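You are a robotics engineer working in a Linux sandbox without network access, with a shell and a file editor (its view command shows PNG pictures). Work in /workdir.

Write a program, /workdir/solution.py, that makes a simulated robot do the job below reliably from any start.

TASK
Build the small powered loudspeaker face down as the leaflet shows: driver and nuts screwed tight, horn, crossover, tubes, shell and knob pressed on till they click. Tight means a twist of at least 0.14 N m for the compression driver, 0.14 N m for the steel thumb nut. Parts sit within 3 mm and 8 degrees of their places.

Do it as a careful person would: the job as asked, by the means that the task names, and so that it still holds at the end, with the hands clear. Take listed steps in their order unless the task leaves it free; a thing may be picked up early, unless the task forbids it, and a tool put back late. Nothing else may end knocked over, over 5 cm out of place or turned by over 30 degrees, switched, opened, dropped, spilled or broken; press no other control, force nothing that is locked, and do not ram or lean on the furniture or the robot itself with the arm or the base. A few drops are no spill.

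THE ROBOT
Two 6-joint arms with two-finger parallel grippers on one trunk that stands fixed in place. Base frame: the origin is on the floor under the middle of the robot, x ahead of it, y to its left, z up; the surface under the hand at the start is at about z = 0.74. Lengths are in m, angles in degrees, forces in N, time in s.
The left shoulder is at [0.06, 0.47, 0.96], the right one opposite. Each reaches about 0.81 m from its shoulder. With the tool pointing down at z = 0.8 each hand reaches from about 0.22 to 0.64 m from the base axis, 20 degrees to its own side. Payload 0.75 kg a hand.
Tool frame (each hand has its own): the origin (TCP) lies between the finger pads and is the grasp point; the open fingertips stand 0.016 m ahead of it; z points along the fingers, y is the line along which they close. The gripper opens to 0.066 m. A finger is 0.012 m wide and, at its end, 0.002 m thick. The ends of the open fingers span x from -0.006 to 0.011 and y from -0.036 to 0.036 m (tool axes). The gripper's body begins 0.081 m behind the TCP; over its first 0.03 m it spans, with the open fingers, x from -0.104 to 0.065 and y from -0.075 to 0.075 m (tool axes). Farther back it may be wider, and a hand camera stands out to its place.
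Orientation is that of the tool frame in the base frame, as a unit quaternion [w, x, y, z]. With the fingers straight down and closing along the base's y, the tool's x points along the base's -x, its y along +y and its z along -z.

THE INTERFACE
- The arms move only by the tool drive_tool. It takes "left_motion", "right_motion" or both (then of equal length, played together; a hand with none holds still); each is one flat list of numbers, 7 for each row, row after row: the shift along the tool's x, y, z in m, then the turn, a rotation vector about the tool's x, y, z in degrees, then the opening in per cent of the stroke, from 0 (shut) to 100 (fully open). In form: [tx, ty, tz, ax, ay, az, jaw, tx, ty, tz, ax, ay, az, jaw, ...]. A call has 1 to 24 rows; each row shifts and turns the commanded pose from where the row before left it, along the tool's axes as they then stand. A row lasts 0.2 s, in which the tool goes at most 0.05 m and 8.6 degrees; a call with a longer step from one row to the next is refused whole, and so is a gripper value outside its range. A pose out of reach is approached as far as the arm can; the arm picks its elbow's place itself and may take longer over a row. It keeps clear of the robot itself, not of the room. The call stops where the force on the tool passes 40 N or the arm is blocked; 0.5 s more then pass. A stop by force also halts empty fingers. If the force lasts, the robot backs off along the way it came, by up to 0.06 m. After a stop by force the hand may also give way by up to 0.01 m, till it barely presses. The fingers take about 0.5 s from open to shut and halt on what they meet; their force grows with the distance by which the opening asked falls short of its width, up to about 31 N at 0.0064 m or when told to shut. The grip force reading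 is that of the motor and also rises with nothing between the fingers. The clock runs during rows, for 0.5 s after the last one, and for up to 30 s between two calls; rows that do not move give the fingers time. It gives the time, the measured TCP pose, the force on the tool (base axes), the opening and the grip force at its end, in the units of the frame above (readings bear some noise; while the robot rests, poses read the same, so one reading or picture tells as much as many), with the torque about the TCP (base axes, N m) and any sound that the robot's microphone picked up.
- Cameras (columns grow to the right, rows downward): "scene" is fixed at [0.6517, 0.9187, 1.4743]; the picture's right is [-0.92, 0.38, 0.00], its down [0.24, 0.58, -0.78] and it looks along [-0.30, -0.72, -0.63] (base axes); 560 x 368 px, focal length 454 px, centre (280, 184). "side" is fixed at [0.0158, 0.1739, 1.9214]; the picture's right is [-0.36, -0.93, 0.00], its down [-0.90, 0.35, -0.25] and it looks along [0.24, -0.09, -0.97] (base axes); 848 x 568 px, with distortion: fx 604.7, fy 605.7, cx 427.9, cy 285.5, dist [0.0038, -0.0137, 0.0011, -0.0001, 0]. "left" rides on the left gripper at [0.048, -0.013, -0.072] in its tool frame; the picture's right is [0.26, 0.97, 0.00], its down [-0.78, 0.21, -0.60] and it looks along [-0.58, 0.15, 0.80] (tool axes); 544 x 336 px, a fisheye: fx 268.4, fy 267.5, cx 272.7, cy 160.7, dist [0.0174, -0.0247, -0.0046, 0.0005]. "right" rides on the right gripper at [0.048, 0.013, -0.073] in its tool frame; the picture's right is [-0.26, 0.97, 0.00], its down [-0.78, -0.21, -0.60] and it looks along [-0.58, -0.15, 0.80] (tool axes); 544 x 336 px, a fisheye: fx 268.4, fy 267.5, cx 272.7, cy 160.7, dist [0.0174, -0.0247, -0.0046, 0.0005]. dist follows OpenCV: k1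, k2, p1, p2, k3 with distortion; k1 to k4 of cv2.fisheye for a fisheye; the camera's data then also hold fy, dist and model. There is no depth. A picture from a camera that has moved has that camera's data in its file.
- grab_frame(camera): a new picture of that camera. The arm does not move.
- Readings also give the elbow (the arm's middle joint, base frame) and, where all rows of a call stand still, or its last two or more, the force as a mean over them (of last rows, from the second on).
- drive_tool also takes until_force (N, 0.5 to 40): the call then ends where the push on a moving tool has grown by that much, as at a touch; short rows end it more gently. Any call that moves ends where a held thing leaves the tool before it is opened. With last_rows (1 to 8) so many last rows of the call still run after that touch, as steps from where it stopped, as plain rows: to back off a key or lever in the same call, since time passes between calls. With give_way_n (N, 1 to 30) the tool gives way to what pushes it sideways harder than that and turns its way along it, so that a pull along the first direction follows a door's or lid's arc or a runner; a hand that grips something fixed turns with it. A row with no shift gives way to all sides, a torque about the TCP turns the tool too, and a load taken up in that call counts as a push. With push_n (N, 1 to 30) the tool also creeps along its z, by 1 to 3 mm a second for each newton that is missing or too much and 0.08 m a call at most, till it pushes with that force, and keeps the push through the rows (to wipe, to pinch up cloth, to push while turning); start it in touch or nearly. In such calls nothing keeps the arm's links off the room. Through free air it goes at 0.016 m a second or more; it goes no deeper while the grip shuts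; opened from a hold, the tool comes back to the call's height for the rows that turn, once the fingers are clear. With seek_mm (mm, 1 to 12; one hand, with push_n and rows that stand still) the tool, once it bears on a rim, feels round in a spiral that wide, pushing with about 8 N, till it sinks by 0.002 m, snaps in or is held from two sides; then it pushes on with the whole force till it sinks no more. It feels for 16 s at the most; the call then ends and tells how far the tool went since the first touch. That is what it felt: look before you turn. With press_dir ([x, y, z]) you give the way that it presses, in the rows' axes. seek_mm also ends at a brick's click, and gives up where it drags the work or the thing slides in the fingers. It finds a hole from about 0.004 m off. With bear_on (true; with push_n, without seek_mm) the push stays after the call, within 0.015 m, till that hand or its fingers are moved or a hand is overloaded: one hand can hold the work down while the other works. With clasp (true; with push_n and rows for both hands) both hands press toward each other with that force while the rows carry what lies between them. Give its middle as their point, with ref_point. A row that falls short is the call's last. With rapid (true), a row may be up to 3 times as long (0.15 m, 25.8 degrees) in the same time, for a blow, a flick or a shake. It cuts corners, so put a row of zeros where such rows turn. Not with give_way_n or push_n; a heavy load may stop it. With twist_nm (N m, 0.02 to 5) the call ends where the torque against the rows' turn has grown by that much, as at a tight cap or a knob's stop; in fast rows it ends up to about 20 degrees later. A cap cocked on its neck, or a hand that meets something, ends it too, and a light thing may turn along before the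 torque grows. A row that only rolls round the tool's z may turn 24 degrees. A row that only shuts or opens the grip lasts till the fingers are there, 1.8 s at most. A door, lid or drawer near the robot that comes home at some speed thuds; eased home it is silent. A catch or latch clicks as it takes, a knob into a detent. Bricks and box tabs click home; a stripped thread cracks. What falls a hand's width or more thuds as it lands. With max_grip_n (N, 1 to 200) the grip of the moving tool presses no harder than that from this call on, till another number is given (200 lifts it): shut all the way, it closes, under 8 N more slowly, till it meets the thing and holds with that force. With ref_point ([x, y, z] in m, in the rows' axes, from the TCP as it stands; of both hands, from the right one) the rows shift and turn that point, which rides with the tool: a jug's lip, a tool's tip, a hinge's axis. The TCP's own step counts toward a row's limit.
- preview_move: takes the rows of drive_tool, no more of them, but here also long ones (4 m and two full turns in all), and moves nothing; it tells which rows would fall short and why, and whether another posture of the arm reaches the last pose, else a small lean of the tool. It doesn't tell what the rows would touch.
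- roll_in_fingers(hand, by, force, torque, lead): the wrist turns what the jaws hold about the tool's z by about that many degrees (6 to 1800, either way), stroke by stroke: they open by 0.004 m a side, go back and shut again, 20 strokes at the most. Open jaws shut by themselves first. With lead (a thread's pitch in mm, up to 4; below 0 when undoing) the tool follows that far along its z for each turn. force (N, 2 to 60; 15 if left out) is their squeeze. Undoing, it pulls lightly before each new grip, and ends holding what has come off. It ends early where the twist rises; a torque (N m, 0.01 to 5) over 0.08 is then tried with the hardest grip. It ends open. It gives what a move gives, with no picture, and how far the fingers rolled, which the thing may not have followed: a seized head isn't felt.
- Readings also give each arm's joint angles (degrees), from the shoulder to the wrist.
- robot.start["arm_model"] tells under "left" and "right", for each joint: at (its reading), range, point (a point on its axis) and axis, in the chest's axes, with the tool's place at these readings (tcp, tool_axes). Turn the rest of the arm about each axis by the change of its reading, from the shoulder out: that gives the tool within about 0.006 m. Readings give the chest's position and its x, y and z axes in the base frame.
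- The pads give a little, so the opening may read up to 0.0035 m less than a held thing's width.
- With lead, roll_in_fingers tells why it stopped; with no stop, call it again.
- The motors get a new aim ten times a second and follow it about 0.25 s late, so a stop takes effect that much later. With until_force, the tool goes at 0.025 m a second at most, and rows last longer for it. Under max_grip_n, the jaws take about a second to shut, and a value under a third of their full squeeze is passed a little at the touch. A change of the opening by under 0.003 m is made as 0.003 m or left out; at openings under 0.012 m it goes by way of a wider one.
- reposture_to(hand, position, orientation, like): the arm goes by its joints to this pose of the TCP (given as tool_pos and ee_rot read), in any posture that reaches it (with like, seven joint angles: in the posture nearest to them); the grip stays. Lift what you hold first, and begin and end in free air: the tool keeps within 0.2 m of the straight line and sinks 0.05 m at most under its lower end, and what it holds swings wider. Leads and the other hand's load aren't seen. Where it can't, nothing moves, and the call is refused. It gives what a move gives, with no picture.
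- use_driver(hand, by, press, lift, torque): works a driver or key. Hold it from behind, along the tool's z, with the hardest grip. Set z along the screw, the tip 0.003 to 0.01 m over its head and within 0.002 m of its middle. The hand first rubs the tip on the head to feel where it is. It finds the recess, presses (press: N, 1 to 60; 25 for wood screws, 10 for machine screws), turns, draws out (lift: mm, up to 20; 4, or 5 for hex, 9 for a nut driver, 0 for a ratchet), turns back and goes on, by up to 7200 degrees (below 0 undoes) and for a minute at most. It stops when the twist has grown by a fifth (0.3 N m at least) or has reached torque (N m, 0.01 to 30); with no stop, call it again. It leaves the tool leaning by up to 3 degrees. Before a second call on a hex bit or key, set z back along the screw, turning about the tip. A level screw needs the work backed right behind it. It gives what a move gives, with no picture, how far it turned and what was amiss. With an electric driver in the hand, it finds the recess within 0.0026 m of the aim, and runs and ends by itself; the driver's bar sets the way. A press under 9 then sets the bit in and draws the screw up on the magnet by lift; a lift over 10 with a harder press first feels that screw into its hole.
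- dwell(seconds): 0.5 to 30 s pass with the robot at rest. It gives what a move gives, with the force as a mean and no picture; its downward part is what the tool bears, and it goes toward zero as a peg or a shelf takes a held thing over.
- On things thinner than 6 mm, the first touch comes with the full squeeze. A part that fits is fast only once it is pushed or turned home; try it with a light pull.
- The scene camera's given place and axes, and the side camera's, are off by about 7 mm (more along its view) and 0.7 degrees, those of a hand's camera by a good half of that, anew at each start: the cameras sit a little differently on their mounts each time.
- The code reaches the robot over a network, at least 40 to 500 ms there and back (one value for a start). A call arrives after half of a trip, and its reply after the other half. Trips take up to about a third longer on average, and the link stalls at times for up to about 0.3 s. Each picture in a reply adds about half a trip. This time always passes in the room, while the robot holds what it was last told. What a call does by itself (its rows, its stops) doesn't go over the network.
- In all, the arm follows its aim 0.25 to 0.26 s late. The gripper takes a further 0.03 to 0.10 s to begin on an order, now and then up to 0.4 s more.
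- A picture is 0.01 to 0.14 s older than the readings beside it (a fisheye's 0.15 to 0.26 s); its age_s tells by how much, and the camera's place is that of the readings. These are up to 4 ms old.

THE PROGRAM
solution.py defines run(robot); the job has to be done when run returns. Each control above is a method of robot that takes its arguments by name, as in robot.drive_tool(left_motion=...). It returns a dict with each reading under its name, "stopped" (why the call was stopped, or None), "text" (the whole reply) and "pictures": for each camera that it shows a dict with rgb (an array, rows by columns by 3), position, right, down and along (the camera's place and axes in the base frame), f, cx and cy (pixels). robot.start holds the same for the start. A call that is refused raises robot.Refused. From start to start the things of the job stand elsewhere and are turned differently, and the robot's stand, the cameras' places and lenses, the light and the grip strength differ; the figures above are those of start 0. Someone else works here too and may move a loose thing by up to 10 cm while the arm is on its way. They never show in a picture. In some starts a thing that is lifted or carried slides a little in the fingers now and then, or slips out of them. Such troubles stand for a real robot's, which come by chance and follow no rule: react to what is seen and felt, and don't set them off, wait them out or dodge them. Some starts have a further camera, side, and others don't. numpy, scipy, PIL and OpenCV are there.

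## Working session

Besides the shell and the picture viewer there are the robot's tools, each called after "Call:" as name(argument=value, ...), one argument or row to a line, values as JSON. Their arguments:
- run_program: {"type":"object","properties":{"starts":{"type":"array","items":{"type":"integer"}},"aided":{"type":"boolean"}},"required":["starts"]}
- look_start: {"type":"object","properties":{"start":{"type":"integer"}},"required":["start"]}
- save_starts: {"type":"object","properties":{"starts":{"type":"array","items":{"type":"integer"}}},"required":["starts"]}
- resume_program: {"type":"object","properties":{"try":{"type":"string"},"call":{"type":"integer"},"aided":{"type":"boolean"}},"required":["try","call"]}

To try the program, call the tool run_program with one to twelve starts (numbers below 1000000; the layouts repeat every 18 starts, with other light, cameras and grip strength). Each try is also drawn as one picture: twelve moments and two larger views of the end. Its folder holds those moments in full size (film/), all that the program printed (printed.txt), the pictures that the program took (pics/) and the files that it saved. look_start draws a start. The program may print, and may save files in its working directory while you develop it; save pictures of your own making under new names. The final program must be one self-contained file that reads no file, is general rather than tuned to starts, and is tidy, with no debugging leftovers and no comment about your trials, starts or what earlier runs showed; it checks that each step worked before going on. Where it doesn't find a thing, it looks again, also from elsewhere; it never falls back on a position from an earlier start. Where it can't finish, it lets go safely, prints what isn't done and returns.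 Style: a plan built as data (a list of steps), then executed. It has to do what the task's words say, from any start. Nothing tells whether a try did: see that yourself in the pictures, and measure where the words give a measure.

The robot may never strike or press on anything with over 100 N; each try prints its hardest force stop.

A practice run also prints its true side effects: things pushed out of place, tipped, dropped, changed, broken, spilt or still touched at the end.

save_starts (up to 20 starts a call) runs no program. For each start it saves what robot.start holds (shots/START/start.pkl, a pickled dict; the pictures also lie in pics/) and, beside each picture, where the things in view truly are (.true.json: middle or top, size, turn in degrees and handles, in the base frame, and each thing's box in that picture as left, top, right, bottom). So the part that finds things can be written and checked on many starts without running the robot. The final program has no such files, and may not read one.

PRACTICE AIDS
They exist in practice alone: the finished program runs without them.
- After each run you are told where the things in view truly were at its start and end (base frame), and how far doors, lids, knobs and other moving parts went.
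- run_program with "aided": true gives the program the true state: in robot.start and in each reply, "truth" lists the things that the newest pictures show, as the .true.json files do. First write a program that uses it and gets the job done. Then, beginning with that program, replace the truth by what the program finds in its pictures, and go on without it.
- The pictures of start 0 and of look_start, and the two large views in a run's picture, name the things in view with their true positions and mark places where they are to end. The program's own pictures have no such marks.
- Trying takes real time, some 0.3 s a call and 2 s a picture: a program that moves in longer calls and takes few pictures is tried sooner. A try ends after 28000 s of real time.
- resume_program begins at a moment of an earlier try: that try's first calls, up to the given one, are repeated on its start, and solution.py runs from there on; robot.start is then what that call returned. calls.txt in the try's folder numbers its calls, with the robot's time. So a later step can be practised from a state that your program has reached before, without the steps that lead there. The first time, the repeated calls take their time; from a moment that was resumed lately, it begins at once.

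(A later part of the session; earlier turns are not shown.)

```bash
cd /workdir; sed -n 420,445p src/m_worker.py; cat src/k_plan.py src/f_belief.py src/h_eyes.py src/i_room.py
```

```text
            except (Trouble, self.eyes.robot.Refused, np.linalg.LinAlgError) as trouble:
                print(f"{steps[0].name}: {trouble}")
                log('TROUBLE', steps[0].name, trouble)
        raise Trouble(f"the {steps[0].name} could not be fitted")


def run(robot):
    fitter = Fitter(robot)
    try:
        fitter.take_over()
        fitter.persist(fitter.restation, PLAN)
        for index in range(len(PLAN)):
            fitter.persist(fitter.fit, PLAN[index:])
    except Exception as trouble:
        print(f"Giving up: {trouble}")
    try:
        fitter.release()
        for arm in fitter.arms:
            fitter.park(arm)
    except Exception as trouble:
        print(f"The hands could not be cleared: {trouble}")
    left = [step.name for step in PLAN if step not in fitter.done]
    print("Not done: " + ", ".join(left) if left else "The loudspeaker is built.")
# ---------------------------------------------------------------- the plan

@dataclass(frozen=True)
class Thread:
    """A screwed joint: the twist asked for in N m, its length in mm and about how many turns that takes."""
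    twist: float
    length: float
    turns: float


@dataclass(frozen=True)
class Click:
    """A pressed joint: it is pushed in the grip if that can do it, else with the fingertips round these points."""
    points: tuple
    rim: float = 0.0
    in_grip: bool = True


@dataclass(frozen=True)
class Step:
    """A part goes to a site on another part, in mm; it first meets that part when it is rise above the site."""
    name: str
    kind: str
    base: str
    site: tuple
    rise: float
    thread: Thread = None
    click: Click = None

    def local(self):
        return pose(np.array(self.site) * MM)

    def nominal(self):
        """The site in the baffle's frame."""
        below = [step for step in PLAN if step.kind == self.base]
        return below[0].nominal() @ self.local() if below else self.local()


NUT_THREAD = Thread(twist=0.14, length=5.3, turns=6.2)
TUBE_CLICK = Click(((0, 0, 55),), rim=12)
PLAN = [
    Step("woofer", "woofer", "baffle", (-68, 0, 20), 18),
    Step("first woofer nut", "nut", "baffle", (-118, -50, 24), 14, NUT_THREAD),
    Step("second woofer nut", "nut", "baffle", (-18, 50, 24), 14, NUT_THREAD),
    Step("crossover", "crossover", "baffle", (24, 0, 25.2), 8.3, click=Click(((0, 0, 20),))),
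    Step("horn", "horn", "baffle", (88, 0, 20), 7, click=Click(((0, 0, 45),), rim=10)),
    Step("compression driver", "driver", "horn", (0, 0, 36), 9, Thread(twist=0.14, length=4, turns=3)),
    Step("first port tube", "tube", "baffle", (100, 64, 20), 7, click=TUBE_CLICK),
    Step("second port tube", "tube", "baffle", (100, -64, 20), 7, click=TUBE_CLICK),
    Step("rear shell", "shell", "baffle", (0, 0, 20), 8, click=Click(((-72, 20, 93), (72, -20, 93)), in_grip=False)),
    Step("amplifier plate", "amplifier", "shell", (0, 0, 82), 17),
    Step("first plate nut", "nut", "shell", (-77, 0, 97), 13, NUT_THREAD),
    Step("second plate nut", "nut", "shell", (77, 0, 97), 13, NUT_THREAD),
    Step("volume knob", "knob", "amplifier", (36.3, 26.3, 16.3), 9.5, click=Click(((0, 0, 17),))),
]
# ---------------------------------------------------------------- belief

TABLE = 0.74


def spread_of(shift, degrees):
    return np.r_[np.broadcast_to(shift, 3) * MM, np.radians(np.broadcast_to(degrees, 3))]


class Belief:
    """One normal distribution over the errors of both arms and of the poses of all things."""

    def __init__(self):
        self.mean, self.cov, self.prior = np.zeros(0), np.zeros((0, 0)), np.zeros(0)

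    def state(self):
        return self.mean.copy(), self.cov.copy()

    def restore(self, state):
        self.mean, self.cov = (array.copy() for array in state)

    def relax(self):
        """Takes back some of the doubt that there was at first."""
        self.cov = 0.95 * self.cov + 0.05 * np.diag(self.prior ** 2)

    def add(self, spread):
        slot = np.arange(len(spread)) + len(self.mean)
        self.mean, self.cov = np.pad(self.mean, (0, len(slot))), np.pad(self.cov, (0, len(slot)))
        self.prior = np.r_[self.prior, spread]
        self.loosen(slot, spread)
        return slot

    def loosen(self, slot, spread, keep=1.0):
        self.mean[slot] *= keep
        self.cov[slot] *= keep
        self.cov[:, slot] *= keep
        self.cov[slot, slot] += np.square(spread) + 1e-12

    def revise(self, slot, step, cov):
        """Takes over a better estimate of some values, and what follows from it for the others."""
        before = self.cov[np.ix_(slot, slot)]
        gain = np.linalg.solve(before, self.cov[slot]).T
        self.mean = self.mean + gain @ step
        self.cov = self.cov + gain @ (cov - before) @ gain.T
        self.cov = (self.cov + self.cov.T) / 2 + 1e-14 * np.eye(len(self.mean))


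class Thing:
    """A part that rests on the table or rides on a hand or on another part."""

    def __init__(self, belief, kind, handling):
        self.belief, self.kind, self.handling = belief, kind, handling
        self.slot = belief.add(spread_of((10, 10, 0), (0, 0, 4)))
        self.put(None, np.eye(4), np.zeros(6))

    @property
    def shape(self):
        return SHAPES[self.kind]

    def put(self, parent, anchor, spread, pivot=None):
        """Starts a new estimate of its pose in the parent's frame; it may be off by turns about the pivot."""
        self.parent, self.anchor, self.pivot = parent, anchor, anchor[:3, 3] if pivot is None else np.array(pivot)
        self.belief.loosen(self.slot, spread, keep=0.0)

    def local(self, values=None):
        step = (self.belief.mean if values is None else values)[self.slot]
        rotation = turn(step[3:])
        return pose(step[:3] + self.pivot - rotation @ self.pivot, rotation) @ self.anchor

    def pose(self, values=None):
        return self.parent.pose(values) @ self.local(values) if self.parent else self.local(values)

    def slots(self):
        return [*self.slot, *(self.parent.slots() if self.parent else ())]

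    def root(self):
        return self.parent.root() if isinstance(self.parent, Thing) else self

    def loosen(self, shift, degrees):
        self.belief.loosen(self.slot, spread_of(shift, degrees))

    def may_slide(self, shift, degrees):
        self.loosen((shift, shift, 0), (0, 0, degrees))
# ---------------------------------------------------------------- looking

POOR_MATCH, FAIR_MATCH, GOOD_MATCH, CLEAR_MATCH = 0.33, 0.41, 0.5, 0.65
CREEP_IN_HAND, CREEP_ON_TABLE = ((0.5, 0.1, 0.5), (0.2, 0.8, 0.2)), ((0.1, 0.1, 0), (0, 0, 0.05))


class HandPicture(Picture):
    """A picture of a hand camera, with the arm's reading and the edges that things should show in it."""

    def __init__(self, arm, reply, room):
        super().__init__(reply["pictures"][arm.hand], room)
        self.arm, self.reading, self.pose, self.fingers, self.seen = arm, arm.reply, arm.camera(), [], {}

    @property
    def fresh(self):
        return self.reading is self.arm.reply

    def shows(self, thing, alone=False):
        """Share of the edges of a thing and of the parts on it that are there; -1 if too few are in view."""
        edges = [e for t, e in self.seen.items() if thing is (t if alone else t.root())]
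        weight = sum(e.weight.sum() for e in edges)
        return sum(e.support() * e.weight.sum() for e in edges) / weight if weight > 8 else -1.0


class Eyes:
    """Takes pictures with the hand cameras and fits the belief to them."""

    def __init__(self, robot, belief, room):
        self.robot, self.belief, self.room, self.things = robot, belief, room, room.things

    def snap(self, arm, reply=None):
        """The hand camera's picture in a reply, or a new one."""
        arm.picture = HandPicture(arm, reply or self.robot.grab_frame(camera=arm.hand), self.room)
        return arm.picture

    @staticmethod
    def fingers(arm, values=None):
        tool = inverse(arm.camera_seat(values))
        apart = pose((0, arm.opening / 2, 0))
        return [(FINGER, tool @ apart), (FINGER, tool @ MIRROR @ apart)]

    def in_view(self, arm, picture):
        camera = inverse(arm.camera())
        return [thing for thing in self.things
                if picture.sees(picture.project(apply(camera @ thing.pose(), thing.shape.corners))).any()]

    def fitter(self, arm, picture, group, others=(), looser=np.zeros(6), moved=np.zeros(6)):
        """A fit of a group of things, or of the fingers if it is empty, and the values that it works on."""
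        slot = np.unique([*arm.seat, *(i for thing in group for i in (*thing.slots(), *arm.slots()))])
        mean, cov = self.belief.mean.copy(), self.belief.cov[np.ix_(slot, slot)]
        if group:
            own = np.searchsorted(slot, group[0].root().slot)
            cov[own, own] += looser ** 2
            mean[slot[own]] += moved
        camera = inverse(arm.camera())
        hiding = [(t.shape, camera @ t.pose()) for t in others] + (self.fingers(arm) if group else [])

        def bodies_of(step):
            values = mean.copy()
            values[slot] += step
            view = inverse(arm.camera(values))
            return [(t.shape, view @ t.pose(values)) for t in group] or self.fingers(arm, values)

        return slot, Fit(picture, bodies_of, hiding, cov)

    def find_seat(self, arm, picture):
        """Finds from the fingers how the camera sits on the hand."""
        slot, fit = self.fitter(arm, picture, [])
        results = []
        for offset in np.vstack([np.zeros(3), 4 * MM * np.eye(3), -4 * MM * np.eye(3)]):
            fit.x = np.linalg.solve(fit.root, np.r_[offset, 0, 0, 0])
            results.append((fit.refine((20, 10, 4, 2)).support(), fit.values, fit.cov))
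        self.belief.revise(slot, *max(results, key=lambda result: result[0])[1:])

    @staticmethod
    def upsets(arm, root, support):
        """How a thing that shows only so well may have moved or sunk in the fingers: spreads with their shifts."""
        if support < GOOD_MATCH:
            yield spread_of(4, 8) if root.parent else spread_of((9, 9, 0), (0, 0, 5)), np.zeros(6)
        if support < CLEAR_MATCH and root is arm.held and arm.load:
            for sunk in (5 * MM, 11 * MM):
                yield spread_of((3, 0.5, 3), (1, 4, 1)), np.r_[arm.pose()[2, :3] * (-sunk, 0, -sunk), 0, 0, 0]

    def match(self, arm, picture, group, others, insist):
        """Fits a rigid group of things; if told to insist, also further off than they were thought to be."""
        slot, fit = self.fitter(arm, picture, group, others)
        if not fit.settle():
            return {}
        root, least, better = group[0].root(), max(POOR_MATCH, fit.support()) + 0.1, []
        for upset in self.upsets(arm, root, fit.support()) if insist and fit.weight() > 15 else ():
            _, wider = self.fitter(arm, picture, group, others, *upset)
            if wider.settle() and wider.support() > least and wider.found() > 1.25 * fit.found():
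                better.append((wider, *upset))
        if better:
            log('  upset', root.kind, round(fit.support(), 2), [(round(b[0].support(), 2), round(1e3 * norm(b[2]))) for b in better])
            fit, looser, moved = max(better, key=lambda option: option[0].support())
            self.belief.loosen(root.slot, looser)
            self.belief.mean[root.slot] += moved
        if fit.support() > POOR_MATCH:
            self.belief.revise(slot, fit.values, fit.cov)
        return {thing: edges for thing, edges in zip(group, fit.edges) if edges.weight.sum() > 5}

    def absorb(self, arm, picture):
        """Fits the belief to a picture."""
        things, eye, groups, seen = self.in_view(arm, picture), arm.camera()[:3, 3], {}, {}
        for thing in things:
            groups.setdefault(thing.root(), []).append(thing)
        distance = {root: np.linalg.norm(apply(root.pose(), root.shape.corners) - eye, axis=1).min() for root in groups}
        size = {root: root.shape.size / distance[root] for root in groups}
        for rank, root in enumerate(sorted(groups, key=lambda root: (root is not arm.held, -size[root]))):
            if rank < 2 or distance[root] < 0.3 or rank < 6 and distance[root] < 0.45:
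                root.loosen(*(CREEP_IN_HAND if root is arm.held else CREEP_ON_TABLE))
                others = [thing for thing in things if thing.root() is not root]
                seen.update(self.match(arm, picture, groups[root], others, distance[root] < 0.25))
        picture.pose, picture.fingers, picture.seen = arm.camera(), self.fingers(arm), seen
        return picture

    def look(self, arm):
        return self.absorb(arm, self.snap(arm))

    def surplus(self, picture, thing, place):
        """By how much the edges that a thing would have near a place are more there than not."""
        view, pivot = inverse(picture.pose), pose(apply(place, thing.shape.corners.mean(0)))
        others = picture.fingers + [(t.shape, view @ t.pose()) for t in self.things if t is not thing]
        fit = Fit(picture, lambda step: [(thing.shape, view @ pivot @ nudge(step) @ inverse(pivot) @ place)], others,
                  np.diag(spread_of((2.5, 2.5, 1), (1, 1, 8)) ** 2), 2.0)
        return fit.found() - 0.5 * fit.weight() if fit.settle() else 0.0

    def review(self, pictures):
        """Fits the belief to earlier pictures."""
        for picture in pictures:
            now = picture.arm.reply
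            picture.arm.note(picture.reading)
            self.absorb(picture.arm, picture)
            picture.arm.note(now)
# ---------------------------------------------------------------- room

CELL = 2 * MM
CORNER, CELLS = np.array([-0.1, -0.9]), (560, 900)
STAND_FRONT, STAND_TOP, TALL = 0.18, 0.833, 0.99
HAND_BODY = Shape().box("finger", -19.5, 0, 169, 150, -140, -81).cone("finger", 0, 0, 45, -240, -140)
HAND_CAMERA = Shape().box("finger", 0, 0, 30, 30, -30, 1)


def cells_of(points):
    index = np.rint((points[..., :2] - CORNER) / CELL).astype(int)
    return np.clip(index[..., 0], 0, CELLS[0] - 1), np.clip(index[..., 1], 0, CELLS[1] - 1)


def disc(radius):
    return cv2.getStructuringElement(cv2.MORPH_ELLIPSE, (2 * round(radius / CELL) + 1,) * 2)


def depth_within(cells):
    return cv2.distanceTransform(cells.astype(np.uint8), cv2.DIST_L2, 5) * CELL


def hand_cloud(arm, opening):
    """Points on the hand in the tool frame."""
    finger = FINGER.skin(4 * MM) + (0, opening / 2, 0)
    body = HAND_BODY.skin(10 * MM)
    body = body[(body[:, 2] > -0.082) | (np.hypot(body[:, 0], body[:, 1]) > 0.04)]
    return np.vstack([finger, finger * (1, -1, 1), body, apply(arm.mount, HAND_CAMERA.skin(6 * MM))])


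class Relief:
    """Heights of things over the table, seen from above."""

    def __init__(self, bodies, ground=None):
        self.heights = np.full(CELLS, TABLE, np.float32) if ground is None else ground.copy()
        for shape, place in bodies:
            points = apply(place, shape.skin(1.9 * MM))
            np.maximum.at(self.heights, cells_of(points), points[:, 2].astype(np.float32))
        self.grown = {}

    def clearance(self, places, cloud, margin):
        """Least height of a cloud of points, at each of the places, over all within the margin beside it."""
        if margin not in self.grown:
            self.grown[margin] = cv2.dilate(self.heights, disc(margin))
        places = np.reshape(places, (-1, 4, 4))
        result = np.zeros(len(places))
        for first in range(0, len(places), 64):
            points = apply_all(places[first:first + 64], cloud)
            result[first:first + 64] = (points[..., 2] - self.grown[margin][cells_of(points)]).min(1)
        return result

    def crowding(self, places, cloud):
        """A cost for coming near things; infinite for touching them."""
        places = np.reshape(places, (-1, 4, 4))
        cost, near = np.zeros(len(places)), np.arange(len(places))
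        for margin, price in ((12 * MM, 1.0), (8 * MM, 3.0), (4 * MM, np.inf)):
            near = near[self.clearance(places[near], cloud, margin) < 2.5 * MM]
            cost[near] = price
        return cost


class Room:
    """Where the table top is, how far inland each cell of it lies, and how high all is that is no part of the job."""

    def __init__(self, things):
        self.things = things
        self.top, self.inland, self.ground = np.ones(CELLS, bool), np.zeros(CELLS), np.full(CELLS, TALL, np.float32)

    def furnish(self, top, heights):
        self.top, self.inland, self.ground = top, depth_within(top), heights.astype(np.float32)
        self.ground[:round((STAND_FRONT - CORNER[0]) / CELL)] = STAND_TOP

    def open_top(self):
        """The table top, well off all that is tall."""
        return self.top & (cv2.dilate(self.ground, disc(0.04)) < TALL - MM)

    def relief(self, but=None, ghosts=()):
        """The relief without one thing, and with bodies that are yet to come."""
        return Relief([*((t.shape, t.pose()) for t in self.things if but not in (t, t.root())), *ghosts], self.ground)

    def free(self, relief):
        """Distance of each cell from all that is not bare table."""
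        bare = self.top & (cv2.dilate(relief.heights, disc(CELL)) < TABLE + MM)
        return depth_within(bare)
```

```bash
cd /workdir; cat src/g_arm.py src/c_parts.py; cat dev/harness.py
```

```text
# ---------------------------------------------------------------- arms

STROKE = 0.066
SOFTNESS = np.radians([0.17, 0.168, 0.168, 0.6, 0.6, 0.0])
FRICTION = np.radians([0.24, 0.09, 0.06, 0.12, 0.05, 0.2])
LOAD_FRICTION = np.radians([0.0, 0.088, 0.1, 0.1, 0.1, 0.0])
SLACK = np.radians([0.07, 0.07, 0.07, 0.15, 0.15, 0.25])
MOST_ROWS = 24


class Trouble(Exception):
    """A step did not go as it should."""


class Arm:
    """One arm: where it truly is by its readings and their estimated errors, and how to get it somewhere."""

    def __init__(self, robot, belief, hand):
        start = robot.start
        self.robot, self.belief, self.hand = robot, belief, hand
        self.kinematics = Kinematics(start["arm_model"][hand], np.array(start["chest position"]))
        self.mount = inverse(tool_of(start, hand)) @ Picture(start["pictures"][hand]).read
        self.offsets = belief.add(np.radians([0.9, 0.9, 1.2, 2.5, 2.2, 3.2]))
        self.sag = belief.add(np.radians([0.03, 0.06]))
        self.stand = belief.add(spread_of(2.0, (0.25, 0.25, 0.01)))
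        self.reach = belief.add(np.array([0.3, 0.3, 1.5]) * MM)
        self.slack = belief.add(SLACK)
        self.seat = belief.add(spread_of(3.0, 0.3))
        self.side = np.sign(self.kinematics.shoulder[1])
        self.held, self.load, self.width, self.jaw, self.pushing = None, 0.0, 0.0, 100.0, 0.0
        self.picture, self.tint, self.clicks, self.halted = None, None, 0, False
        self.q = self.kinematics.solve(tool_of(start, hand))
        self.way = np.zeros(6)
        self.note(start)

    def note(self, reply):
        q = self.kinematics.solve(tool_of(reply, self.hand))
        moved = np.degrees(np.abs(q - self.q)).max()
        keep = np.exp(-moved / 12) * (0.85 if moved > 0.15 else 1.0)
        self.belief.loosen(self.slack, SLACK * np.sqrt(1 - keep ** 2), keep)
        self.q, self.opening, self.reply = q, reply[self.hand + "_grip_width"], reply
        self.torque = self.kinematics.weight(q, self.load)

    def slots(self):
        return [*self.offsets, *self.sag, *self.stand, *self.reach, *self.slack]

    def frames(self, values, torque):
        """Joint errors, and the errors before the shoulder and after the last joint."""
        errors = values[self.offsets] + values[self.slack]
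        errors[1:3] += values[self.sag] * torque[1:3]
        shoulder = self.kinematics.shoulder
        return errors, pose(shoulder) @ nudge(values[self.stand]) @ pose(-shoulder), pose(values[self.reach])

    def pose(self, values=None, q=None):
        errors, before, after = self.frames(self.belief.mean if values is None else values, self.torque)
        return before @ self.kinematics.forward((self.q if q is None else q) + errors) @ after

    def camera_seat(self, values=None):
        step = (self.belief.mean if values is None else values)[self.seat]
        return pose(step[:3]) @ self.mount @ pose(rotation=turn(step[3:]))

    def camera(self, values=None):
        return self.pose(values) @ self.camera_seat(values)

    def joints_for(self, tool):
        """What the joints read when the tool is truly there."""
        torque = self.kinematics.weight(self.kinematics.solve(tool), self.load)
        errors, before, after = self.frames(self.belief.mean, torque)
        return self.kinematics.solve(inverse(before) @ tool @ inverse(after)) - errors

    def lead(self, q, way):
        """How far the command is ahead of joints that move this way."""
        torque = self.kinematics.weight(q, self.load)
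        return way * (FRICTION + LOAD_FRICTION * np.abs(torque)) - SOFTNESS * torque

    def call(self, control, **arguments):
        reply = getattr(self.robot, control)(**arguments)
        self.note(reply)
        self.clicks += any("heard" in line and "snap" in line for line in reply["text"].splitlines())
        if reply["stopped"]:
            self.halted, self.pushing = True, 0.0
        return reply

    def brace(self):
        """A stop makes the measured pose the command; this gives the command its lead again."""
        if self.halted:
            self.halted, self.way, forward = False, np.zeros(6), self.kinematics.forward
            self.drive(split_step(inverse(forward(self.q)) @ forward(self.q + self.lead(self.q, self.way)), self.jaw))

    def hold(self, thing, load=0.0):
        self.held, self.load, self.width = thing, load, self.opening

    def has_lost(self):
        return self.held is not None and self.opening < 0.4 * self.width

    def drive(self, rows, **options):
        return self.call("drive_tool", **{self.hand + "_motion": [float(v) for row in rows for v in row]}, **options)

    def follow(self, path, rest=0, **options):
        """Leads the joint readings along a path, with the command ahead by the joints' sag and friction."""
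        self.brace()
        rows, way, last = [], np.zeros(6), self.q
        command = self.kinematics.forward(self.q + self.lead(self.q, self.way))
        for q in path:
            going = np.abs(q - last) > np.radians(0.06)
            way, last = np.where(going, np.sign(q - last), way), np.where(going, q, last)
            before, command = command, self.kinematics.forward(q + self.lead(q, way))
            rows += split_step(inverse(before) @ command, self.jaw)
        rows += [[0] * 6 + [self.jaw]] * rest
        self.way = way
        for first in range(0, len(rows), MOST_ROWS):
            reply = self.drive(rows[first:first + MOST_ROWS], **options)
            if reply["stopped"]:
                break
        return reply

    def path_to(self, tool, start, stride, degrees=7.0):
        """Joint path on which the wrist goes straight and the tool turns about the vertical as far as it can.

        Where that would twist the forearm round, the hand's joints turn evenly instead.
        """
        kinematics, goal = self.kinematics, self.joints_for(tool)
        a, b = kinematics.forward(start), kinematics.forward(goal)
        change = b[:3, :3] @ a[:3, :3].T
        tilt = rotvec(about("z", -yaw_of(change)) @ change)
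        wrists = [p[:3, 3] - kinematics.hand * p[:3, 2] for p in (a, b)]
        rolled = np.degrees(goal[0] - start[0] - goal[5] + start[5] - goal[3] * np.cos(goal[4])
                            + start[3] * np.cos(start[4]))
        yaw = rolled + wrap(yaw_of(change) - rolled)
        count = int(np.ceil(1.25 * max(norm(b[:3, 3] - a[:3, 3]) / stride,
                                       np.hypot(yaw, np.degrees(norm(tilt))) / degrees, 0.1)))
        path, shares = [], np.arange(1, count + 1) / count
        shares = 0.5 * shares + 0.25 * (1 - np.cos(np.pi * shares))
        for share in shares:
            rotation = about("z", share * yaw) @ turn(share * tilt) @ a[:3, :3]
            wrist = wrists[0] + share * (wrists[1] - wrists[0])
            q = kinematics.solve(pose(wrist + kinematics.hand * rotation[:, 2], rotation))
            expected = start[5] + share * (goal[5] - start[5])
            q[5] = expected + np.radians(wrap(np.degrees(q[5] - expected)))
            path.append(q)
        twists, bends = np.degrees(np.transpose(path)[3:5])
        if np.abs(twists).max() > 82 or bends.min() < 9 or np.abs(np.diff([start, *path], axis=0)).max() > 0.45:
            for q, share in zip(path, shares):
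                q[3:] = start[3:] + share * (goal[3:] - start[3:])
        return path

    def path_through(self, tools, stride):
        path = [self.q]
        for tool in tools:
            path += self.path_to(tool, path[-1], stride)
        return path[1:]

    def move(self, *tools, stride=0.04, rest=0, **options):
        return self.follow(self.path_through(tools, stride), rest, **options)

    def is_wound(self):
        """Whether the forearm has rolled over into the other posture."""
        return abs(self.reply[self.hand + "_joint angles"][4]) > 110

    def unwind(self, tool):
        q = self.kinematics.solve(tool)
        x, y, z, w = Rotation.from_matrix(tool[:3, :3]).as_quat()
        self.call("reposture_to", hand=self.hand, position=tool[:3, 3].tolist(), orientation=[w, x, y, z],
                  like=np.insert(np.degrees(q * self.kinematics.signs), 2, 0).tolist())
        self.halted = True

    def miss(self, tool):
        """Distance and angle from the tool to a pose."""
        step = step_of(inverse(self.pose()) @ tool)
        return norm(step[:3]), float(np.degrees(norm(step[3:])))

    def settle(self, tool, within):
        """Corrects the pose till it is good enough, asking a little less each time, and less of the height."""
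        for leeway in (1, 1.3, 1.6, 2, 2.4, 2.8):
            if norm((self.pose() - tool)[:3, 3] * (1, 1, 0.55)) < leeway * within and self.miss(tool)[1] < 0.8 * leeway:
                break
            self.move(tool, stride=0.01, rest=1)

    def aim_jaws(self, opening):
        self.jaw = float(np.clip(100 * opening / STROKE, 0, 100))

    def still(self, rows, **options):
        return self.drive([[0] * 6 + [self.jaw]] * rows, **options)

    def grip(self, opening, force=200):
        self.aim_jaws(opening)
        return self.still(1, max_grip_n=force)

    def roll(self, degrees, pace, rest=0, **options):
        """Turns the last joint alone, by pace degrees a row; gives the reply and how far it went.

        That shakes the other joints a little way out of their friction.
        """
        count, before = min(int(abs(degrees) / pace) + 1, MOST_ROWS - rest), self.q[5]
        rows = [[0] * 5 + [np.clip(degrees / count, -pace, pace), self.jaw]] * count
        reply = self.drive(rows + [[0] * 6 + [self.jaw]] * rest, **options)
        self.way = self.way * (1 - min(abs(degrees) / 1200, 0.25))
        return reply, float(np.degrees(self.q[5] - before))

    def bear_down(self, force):
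        """Adds to the downward push by leading the command as far as the soft joints give to that force."""
        self.brace()
        kinematics = self.kinematics
        give = SOFTNESS * (kinematics.weight(self.q, force / 9.81) - kinematics.weight(self.q))
        step = step_of(inverse(kinematics.forward(self.q)) @ kinematics.forward(self.q + give))
        rows = [[*share * step[:3], *np.degrees(share * step[3:]), self.jaw] for share in (0.4, 0.35, 0.25, 0, 0)]
        self.pushing += force
        return self.drive(rows)

    def ease(self):
        if self.pushing:
            self.bear_down(-self.pushing)

    def press(self, force, rows=4, **options):
        """Creeps straight down till the tool pushes with this force."""
        self.brace()
        here, lower = (self.kinematics.forward(self.joints_for(lifted(self.pose(), -depth))) for depth in (0, 0.01))
        down = unit((inverse(here) @ lower)[:3, 3])
        return self.still(rows, push_n=force, press_dir=down.tolist(), **options)


def split_step(step, jaw):
    """Rows short enough for the robot that make up a step of the tool."""
    spin = rotvec(step[:3, :3])
    count = int(max(norm(step[:3, 3]) / 0.049, np.degrees(norm(spin)) / 8.5)) + 1
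    return [[*(turn(-spin * i / count) @ step[:3, 3] / count), *np.degrees(spin / count), jaw] for i in range(count)]
# ---------------------------------------------------------------- parts

SIDES = (-1, 1)


def rail(back, foot, crest, length, top):
    """A ridge on the baffle along y; its upright face is at x = back."""
    return np.array([(back + i * width, j * length / 2, z) for width, z in ((foot, 20), (crest, top))
                     for i, j in ((0, -1), (1, -1), (1, 1), (0, 1))])


def baffle_shape():
    shape = Shape().box("black", 0, 0, 290, 190, 0, 6.5).box("wood", 0, 0, 290, 190, 6.5, 20)
    shape.spot("black", -68, 0, 52, 20).box("black", 88, 0, 45.8, 65.8, 20, 20.1, edges=BOX_EDGES[4:8])
    for quarter in range(4):
        rim, seat = ((rail(134.6, 4.7, 0.8, 140, 27.9), rail(34.4, -3.6, -2, 60, 26.8)),
                     (rail(84.6, 4.7, 0.8, 240, 27.9), rail(44.4, -3.6, -2, 44, 26.8)))[quarter % 2]
        spin = about("z", 90 * quarter).T
        shape.hull("wood", rim @ spin).hull("black", seat @ spin + (88, 0, 0))
    for k in SIDES:
        shape.cone("steel", -68 + k * 50, k * 50, 1.9, 20, 38).cone("white", -68 + k * 50, -k * 50, 1.9, 20, 32)
        shape.cone("white", 24, k * 47, 5, 20, 25.2).cone("white", 24, k * 47, 1.7, 25.2, 33.5)
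        shape.cone("black", 100, k * 64, 10.2, 20, 26.6)
    return shape


def woofer_shape():
    shape = Shape().box("plate", 0, 0, 120, 120, 0, 4.2).cone("black", 0, 0, 50.9, 4.2, 32, 20)
    shape.cone("brass", 0, 0, 25, 32, 35.8).cone("black", 0, 0, 27, 35.8, 51.8).cone("brass", 0, 0, 25, 51.8, 55.8)
    strut = np.array([(r + d, y, z) for r, z in ((55.2, 4.2), (24.2, 35.6))
                      for d, y in ((-3, -6), (0, -6), (0, 6), (-3, 6))])
    for quarter in range(4):
        shape.hull("plate", strut @ about("z", 90 * quarter).T, [(1, 5), (2, 6), (1, 2)])
        shape.spot("steel", *(about("z", 90 * quarter) @ (50, 50, 0))[:2], 3.2, 4.2)
    return shape


def amplifier_shape():
    shape = Shape().box("plate", 0, 0, 176, 120, 11, 15).box("blue", -18, 0, 44, 80, 15, 33)
    shape.box("black", 0, 0, 110, 80, 0, 11, edges=())
    shape.cone("steel", 36.3, 26.3, 3, 15, 25.7).spot("steel", 36.3, 26.3, 5.9, 15).spot("black", 36.5, -28, 12.4, 15)
    for k in SIDES:
        shape.spot("steel", k * 77, 0, 3.2, 15)
    return shape


def horn_shape():
    shape = Shape().box("grey", 0, 0, 60, 80, 0, 3).box("grey", 0, 0, 52, 72, 3, 21.8, (22, 22))
    shape.cone("black", 0, 0, 15, 21.8, 36).cone("brass", 0, 0, 12.4, 36, 43.3)
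    return shape.cone("brass", 0, 0, 12.4, 43.3, 44.9, 8.9).spot("black", 0, 0, 8.8, 45)


def crossover_shape():
    shape = Shape().box("green", 0, 0, 30, 110, 0, 1.7).cone("copper", 0, 0, 11.6, 1.7, 19)
    shape.cone("green", 0, 0, 13.1, 19, 20)
    for k in SIDES:
        shape.box("yellow", 0, k * 27.2, 21.6, 10.8, 1.7, 13.4).spot("steel", 0, k * 47, 2.3, 1.7)
    return shape


def shell_shape():
    shape = Shape().box("orange", 171.5, 0, 9, 104, 51, 68)
    for k in SIDES:
        shape.box("shell", k * 105, 0, 80, 190, 88.5, 93).box("shell", 0, k * 72.5, 130, 45, 88.5, 93)
        shape.box("shell", 0, k * 92.5, 290, 5, 0, 88.5).box("shell", k * 142.5, 0, 5, 180, 0, 88.5)
        shape.cone("steel", k * 77, 0, 1.7, 93, 110).box("orange", 156, k * 46.5, 22, 11, 51, 68)
    return shape


SHAPES = {
    "baffle": baffle_shape(), "woofer": woofer_shape(), "amplifier": amplifier_shape(), "horn": horn_shape(),
    "crossover": crossover_shape(), "shell": shell_shape(),
    "driver": Shape().cone("steel", 0, 0, 24.4, 0, 11.6).cone("grey", 0, 0, 26, 11.6, 22.8).cone(
        "steel", 0, 0, 24.7, 22.8, 28),
    "nut": Shape().cone("steel", 0, 0, 7.5, 0, 12).cone("steel", 0, 0, 10.5, 12, 22).spot("bore", 0, 0, 2.6, 22),
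    "knob": Shape().cone("yellow", 0, 0, 11, 0, 17).spot("bore", 0, 0, 3.3, 0),
    "tube": Shape().cone("red", 0, 0, 13.3, 0, 55).spot("black", 0, 0, 10.9, 0).spot("black", 0, 0, 10.7, 55),
}
FINGER_TIP = [(-19.6, 5, -35), (18.5, 5, -35), (18.5, 24.1, -35), (-19.6, 24.1, -35),
              (-1.6, 0.1, 16), (8.5, 0.1, 16), (8.5, 1.7, 16), (-1.6, 1.7, 16)]
FINGER_ROOT = [(-32, 8, -66), (30, 8, -66), (30, 40, -66), (-32, 40, -66), *FINGER_TIP[:4]]
FINGER = Shape().hull("finger", FINGER_TIP, BOX_EDGES[4:]).hull("finger", FINGER_ROOT, [])
MIRROR = np.diag([1.0, -1.0, 1.0, 1.0])
"""dev harness: logging wrapper, truth helpers"""
from lib import *
NAMES={'speaker baffle':'baffle','woofer':'woofer','amplifier plate':'amplifier','tweeter horn':'horn','compression driver':'driver','crossover board':'crossover','steel thumb nut':'nut','yellow volume knob':'knob','red port tube':'tube','rear shell':'shell'}
def true_pose(t):
    x,y,z=t['centre']; n=NAMES[t['name']]
    if n=='tube' and t['tilt']>45: return flat_pose(x,y,z,t['yaw'])@pose(rotation=about('x',90))@pose((0,0,-.0275))
    T=flat_pose(x,y,t['foot_top_z'][0] if t['foot_top_z'][0]>.742 else .74,t['yaw'])
    return T@pose((-.015,0,0)) if n=='shell' else T
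def start_truth(s):
    th={}
    for c in('side','scene','left','right'):
        for t in json.load(open(f'/workdir/shots/{s%18}/pics/000_{c}.true.json'))['things']:
            if t['name'] in NAMES: th[(t['name'],tuple(t['centre']))]=t
    return [(NAMES[t['name']],true_pose(t)) for t in th.values()]
def start_no(): return int(os.getcwd().split('start')[-1].split('_')[0])
def truth_of(rep):
    t=rep.get('truth') or []
    return t['things'] if isinstance(t,dict) else t
LOG=None
def log(*a):
    global LOG
    if LOG is None: LOG=open('log.txt','a')
    print(*a,file=LOG,flush=True)
import re,signal
LIMIT=[2100]
def _dog(*a): raise RuntimeError('watchdog')
try: signal.signal(signal.SIGVTALRM,_dog)
except ValueError: pass
def extra(text):
    return ' | '.join(l for l in text.split('\n') if l and not re.match(r'(stopped in|left_|right_|chest|clock|left joints allow|right joints allow|truth)',l))[:600]
class Rec:
    def __init__(s,robot,n=0):
        s.r=robot; s.log=[]; s.start=robot.start; s.Refused=robot.Refused; s.n=n; s.truth=truth_of(robot.start)
    def __getattr__(s,name):
        if name.startswith('__'): raise AttributeError(name)
        def f(**kw):
            signal.setitimer(signal.ITIMER_VIRTUAL,0)
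            if s.n>LIMIT[0]: raise RuntimeError('call limit')
            r=getattr(s.r,name)(**kw); s.n+=1; signal.setitimer(signal.ITIMER_VIRTUAL,200)
            if name=='grab_frame':
                with open('calls.pkl','ab') as fh: pickle.dump((s.n,name,kw,{'pictures':r['pictures'],'truth':truth_of(r)}),fh)
            else:
                with open('calls.pkl','ab') as fh: pickle.dump((s.n,name,kw,{k:v for k,v in r.items() if k not in('pictures','truth')},[(a.load,a.pushing) for a in getattr(s,'arms',[])]),fh)
            if name=='grab_frame': s.truth=truth_of(r)
            else:
                h=kw.get('hand') or ('left' if 'left_motion' in kw else 'right')
                o={k:(len(v)//7 if k.endswith('motion') else np.round(v,2).tolist() if not isinstance(v,str) else v) for k,v in kw.items()}
                log(f"  #{s.n} t={r.get('clock')} {name} {o} pos={r.get(h+'_tool_pos')} F={r.get(h+'_wrist_force')} M={r.get(h+'_moment')} w={r.get(h+'_grip_width')} g={r.get(h+'_finger_force')} {'STOP '+str(r['stopped']) if r['stopped'] else ''} {extra(r['text'])}")
            return r
        return f
def fmt(T): 
    return f"({T[0,3]*1e3:.1f},{T[1,3]*1e3:.1f},{T[2,3]*1e3:.1f}) yaw {yaw_of(T):.1f} tilt {angle_between(T[:3,2],UP):.1f}"
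def true_room(room,things):
    b=[t for t in things if t.kind=='baffle'][0].pose()
    X,Y=np.meshgrid(CORNER[0]+CELL*np.arange(CELLS[0]),CORNER[1]+CELL*np.arange(CELLS[1]),indexing='ij')
    room.top=(X>max(b[0,3]-.26,.19))&(X<b[0,3]+.3)&(Y>-.54)&(Y<.66)
    lx=b[0,3]+.19
    room.ground=np.maximum(room.ground,np.where((X>lx)&(abs(Y-b[1,3])<.28),np.minimum(.745+(X-lx)*1.4,1.01),0)).astype(np.float32)
    room.top&=room.ground<.741
def show_room(room,f=None,extra=()):
    h=room.relief().heights; im=cv2.applyColorMap(np.clip((h-.74)/.13*255,0,255).astype(np.uint8),cv2.COLORMAP_TURBO)
    im[(h<.741)&room.top]=(200,230,200)
    for t,T in extra:
        p=apply(T,outline_of(t)); im[cells_of(p)]=0; cv2.polylines(im,[cv2.convexHull(np.stack(cells_of(p)[::-1],1).astype(np.int32))],True,(0,0,0))
    im=im[130:450,150:800][::-1,::-1].copy()
    if f: cv2.imwrite(f,im)
    return im

def rel(a,b): return (step_of(inverse(a)@b)*[1e3,1e3,1e3,57.3,57.3,57.3]).round(1)
def versus(robot,t):
    """estimate minus truth: x,y,z(foot),yaw, true tilt"""
    c=[u for u in getattr(robot,'truth',[]) if NAMES.get(u['name'])==t.kind]
    if not c: return ''
    T=t.pose(); P=apply(T,t.shape.corners); mid=apply(T,(t.shape.corners.min(0)+t.shape.corners.max(0))/2)
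    u=min(c,key=lambda u:norm(mid-u['centre'])); d=(mid-u['centre'])*1e3; h=HANDLING[t.kind]
    return f"[{d[0]:.0f},{d[1]:.0f},{d[2]:.0f}"+(f",{wrap(yaw_of(T)-u['yaw'],360/h.turns):.0f}d" if h.turns<ROUND else '')+(f" tilt {angle_between(T[:3,2],UP):.0f}/{u['tilt']}" if u['tilt'] not in(0,90) or t.parent is not None and not isinstance(t.parent,Thing) else '')+']'
_absorb=Eyes.absorb
def absorb(self,arm,picture,*a,**k):
    t=time.process_time(); r=_absorb(self,arm,picture,*a,**k); n=getattr(self.robot,'n',0)
    os.makedirs('fit',exist_ok=True); cv2.imwrite(f'fit/{n:04d}_{arm.hand}.jpg',draw(picture,r.seen.values()),[cv2.IMWRITE_JPEG_QUALITY,85])
    pickle.dump((arm.hand,arm.camera(),arm.pose(),arm.opening,[(u.kind,u.pose(),u is arm.held,u.parent is not None) for u in self.things],getattr(self.robot,'truth',[]),picture.data),open(f'fit/{n:04d}.pkl','wb'))
    log(f"  #{n} look {arm.hand} {time.process_time()-t:.1f}s",' '.join(f'{t.kind[:4]}:{e.support():.2f}/{e.weight.sum():.0f}{versus(self.robot,t)}' for t,e in r.seen.items()))
    return r
Eyes.absorb=absorb
def brief(v):
    if isinstance(v,Leg): return f'Leg({v.arm.hand} {v.thing.kind} tilt {angle_between(-(v.thing.pose()@v.twin@v.grip)[:3,2],UP):.0f} from {fmt(v.thing.pose())} to {fmt(v.goal)} cost {v.cost:.1f} last={v.last})'
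    if isinstance(v,Arm): return v.hand
    if isinstance(v,Thing): return v.kind
    if isinstance(v,Step): return v.name
    if isinstance(v,list) and v and isinstance(v[0],Step): return v[0].name
    if isinstance(v,np.ndarray) and v.shape==(4,4): return fmt(v)
    if isinstance(v,(float,int,str)): return str(v)
    return '_'
def trace(cls,*names):
    for name in names:
        def wrapped(self,*a,_f=getattr(cls,name),_n=name,**k):
            log(f'{_n}',' '.join(brief(v) for v in a)); return _f(self,*a,**k)
        setattr(cls,name,wrapped)
Worker=Fitter; trace(Porter,'carry','lay','drag','restation','unblock'); trace(Scout,'take_stock'); trace(Fitter,'seat','screw','fit','press_on','release')
_let=Worker.let_go
def let_go(arm,parent,anchor,spread):
    log('let_go: held vs anchor',rel((parent.pose() if parent else np.eye(4))@anchor,arm.held.pose())); return _let(arm,parent,anchor,spread)
Porter.let_go=staticmethod(let_go)
def holders(w): return (w.eyes,*w.arms)
def save(w,tag=''):
    r=w.eyes.robot; w.n=r.n; st=w.start; w.start=None
    for o in holders(w): o.robot=None
    pickle.dump(w,open(f'cp{r.n}.pkl','wb')); log('CHECKPOINT',r.n,tag)
    for o in holders(w): o.robot=r
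    w.start=st
def restore(robot,f):
    w=pickle.load(open(f,'rb')); r=Rec(robot,w.n); r.arms=w.arms
    for o in holders(w): o.robot=r
    return w
_persist=Fitter.persist
def persist(self,action,steps):
    save(self,steps[0].name); return _persist(self,action,steps)
Fitter.persist=persist
def dev_run(robot,resume=None,until=None):
    """the whole job, or from a checkpoint; until = name of first step not to do"""
    import traceback
    try:
        if resume: w=restore(robot,resume)
        else:
            pickle.dump(dict(robot.start),open('start.pkl','wb')); r=Rec(robot); w=Fitter(r); r.arms=w.arms; w.take_over(); tr=start_truth(start_no()); E=[]
            for t in w.things:
                c=t.shape.corners.mean(0); d,T=min(((norm(apply(t.pose(),c)-apply(T,c)),T) for k,T in tr if k==t.kind),key=lambda x:x[0])
                E.append(f"{t.kind[:3]}{d*1e3:.0f}"+(f"/{wrap(yaw_of(t.pose())-yaw_of(T),360/t.handling.turns):.0f}" if t.handling.turns<ROUND else ''))
            log('SURVEY',' '.join(E),[t.kind for t in w.missing]); show_room(w.room,'room.png')
        if until=='survey': return
        if not w.done and not w.placed: w.persist(w.restation,PLAN)
        for i,st in enumerate(PLAN):
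            if st.name==until: break
            if st not in w.done: w.persist(w.fit,PLAN[i:])
        save(w,'end'); w.release()
        for a in w.arms: w.park(a)
        log('FINISHED',w.arms[0].reply['clock'],w.arms[1].reply['clock']); print('finished')
    except Exception: log('CRASH',traceback.format_exc()); print('crash')

_init=Picture.__init__
def init(self,data,room=None): _init(self,data,room or Room([])); self.data=data
Picture.__init__=init
class Frame: pass
def frames(run,only=None):
    fs=[f for f in sorted(glob.glob(f'/workdir/runs/{run}/fit/*.pkl')) if '0000' not in f]; ps=[f for f in sorted(glob.glob(f'/workdir/runs/{run}/pics/*.png')) if '/000_' not in f]
    for i,f in enumerate(fs):
        n=int(f[-8:-4])
        if only is not None and n not in only: continue
        d=pickle.load(open(f,'rb')); F=Frame(); F.n=n; F.run=run; F.hand,F.camera,F.tool,F.opening,F.things,F.truth=d[:6]
        F.picture=Picture(d[6]) if len(d)>6 else load(ps[i]); F.picture.pose=F.camera; v=inverse(F.camera); ap=pose((0,F.opening/2,0))
        F.fingers=[(FINGER,v@F.tool@ap),(FINGER,v@F.tool@MIRROR@ap)]; F.bodies=[(k,v@T) for k,T,*_ in F.things]
        yield F
import lib; lib.log=lambda *a:log(*a); lib.rel=rel; lib.fmt=fmt
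DROP=[0,None]
_follow=Arm.follow
DROPS={}
def follow(self,path,rest=0,**o):
    if DROP[0] and self.held and self.load and len(path)>9 and sys._getframe(3).f_code.co_name=='fly' and self.opening>.005:
        if DROP[1] is None: DROP[1]=np.random.default_rng(start_no())
        kind=self.held.kind; p=DROP[0] if self.held.handling.turns==ROUND else 2.5*DROP[0] if kind not in DROPS else 0
        if DROP[1].random()<p and sys._getframe(6).f_code.co_name!='release':
            DROPS[kind]=1; k=int(DROP[1].integers(4,min(len(path)-2,26))); d=self.drive; n=[0]
            def drive(rows,**oo):
                rows=[list(r) for r in rows]
                for i,r in enumerate(rows):
                    if n[0]+i>=k-2: r[6]=min(100*(self.width+.014)/STROKE,100)
                n[0]+=len(rows); return d(rows,**oo)
            self.brace(); self.drive=drive
            try: _follow(self,path[:k+1])
            finally: del self.drive
            log('INJECTED DROP',kind,fmt(self.held.pose())); self.aim_jaws(self.opening); self.still(2); return self.grip(0)
    return _follow(self,path,rest,**o)
Arm.follow=follow
import fcntl,gc
def _locked(f):
    def g(*a,**k):
        with open(f'/tmp/heavy{os.getpid()//2%3}.lock','w') as fh:
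            fcntl.flock(fh,fcntl.LOCK_EX); r=f(*a,**k); gc.collect(); return r
    return g
Scout.find_missing=_locked(Scout.find_missing); Scout.find_baffle=_locked(Scout.find_baffle)
SITE_DROP=[0,None,set()]
_align=Fitter.align
def align(self,arm,base,site,rise):
    _align(self,arm,base,site,rise)
    if SITE_DROP[0] and arm.held.kind not in SITE_DROP[2]:
        if SITE_DROP[1] is None: SITE_DROP[1]=np.random.default_rng(start_no()+77)
        if SITE_DROP[1].random()<SITE_DROP[0]:
            SITE_DROP[2].add(arm.held.kind); up=SITE_DROP[1].choice([0,.005,.012,.02])
            if up: self.go(arm,lifted(arm.pose(),up),stride=.01)
            log('INJECTED DROP on site',arm.held.kind,up); arm.grip(arm.width+.014); arm.still(2); self.rise(arm,.0,.01) if False else None
            thing=arm.held; thing.put(None,thing.pose(),ON_TABLE); self.focus=np.r_[thing.pose()[:2,3],TABLE]; arm.hold(None); self.strike_off(thing)
            raise Trouble(f"the {thing.kind} slipped out of the fingers (injected)")
Fitter.align=align
```

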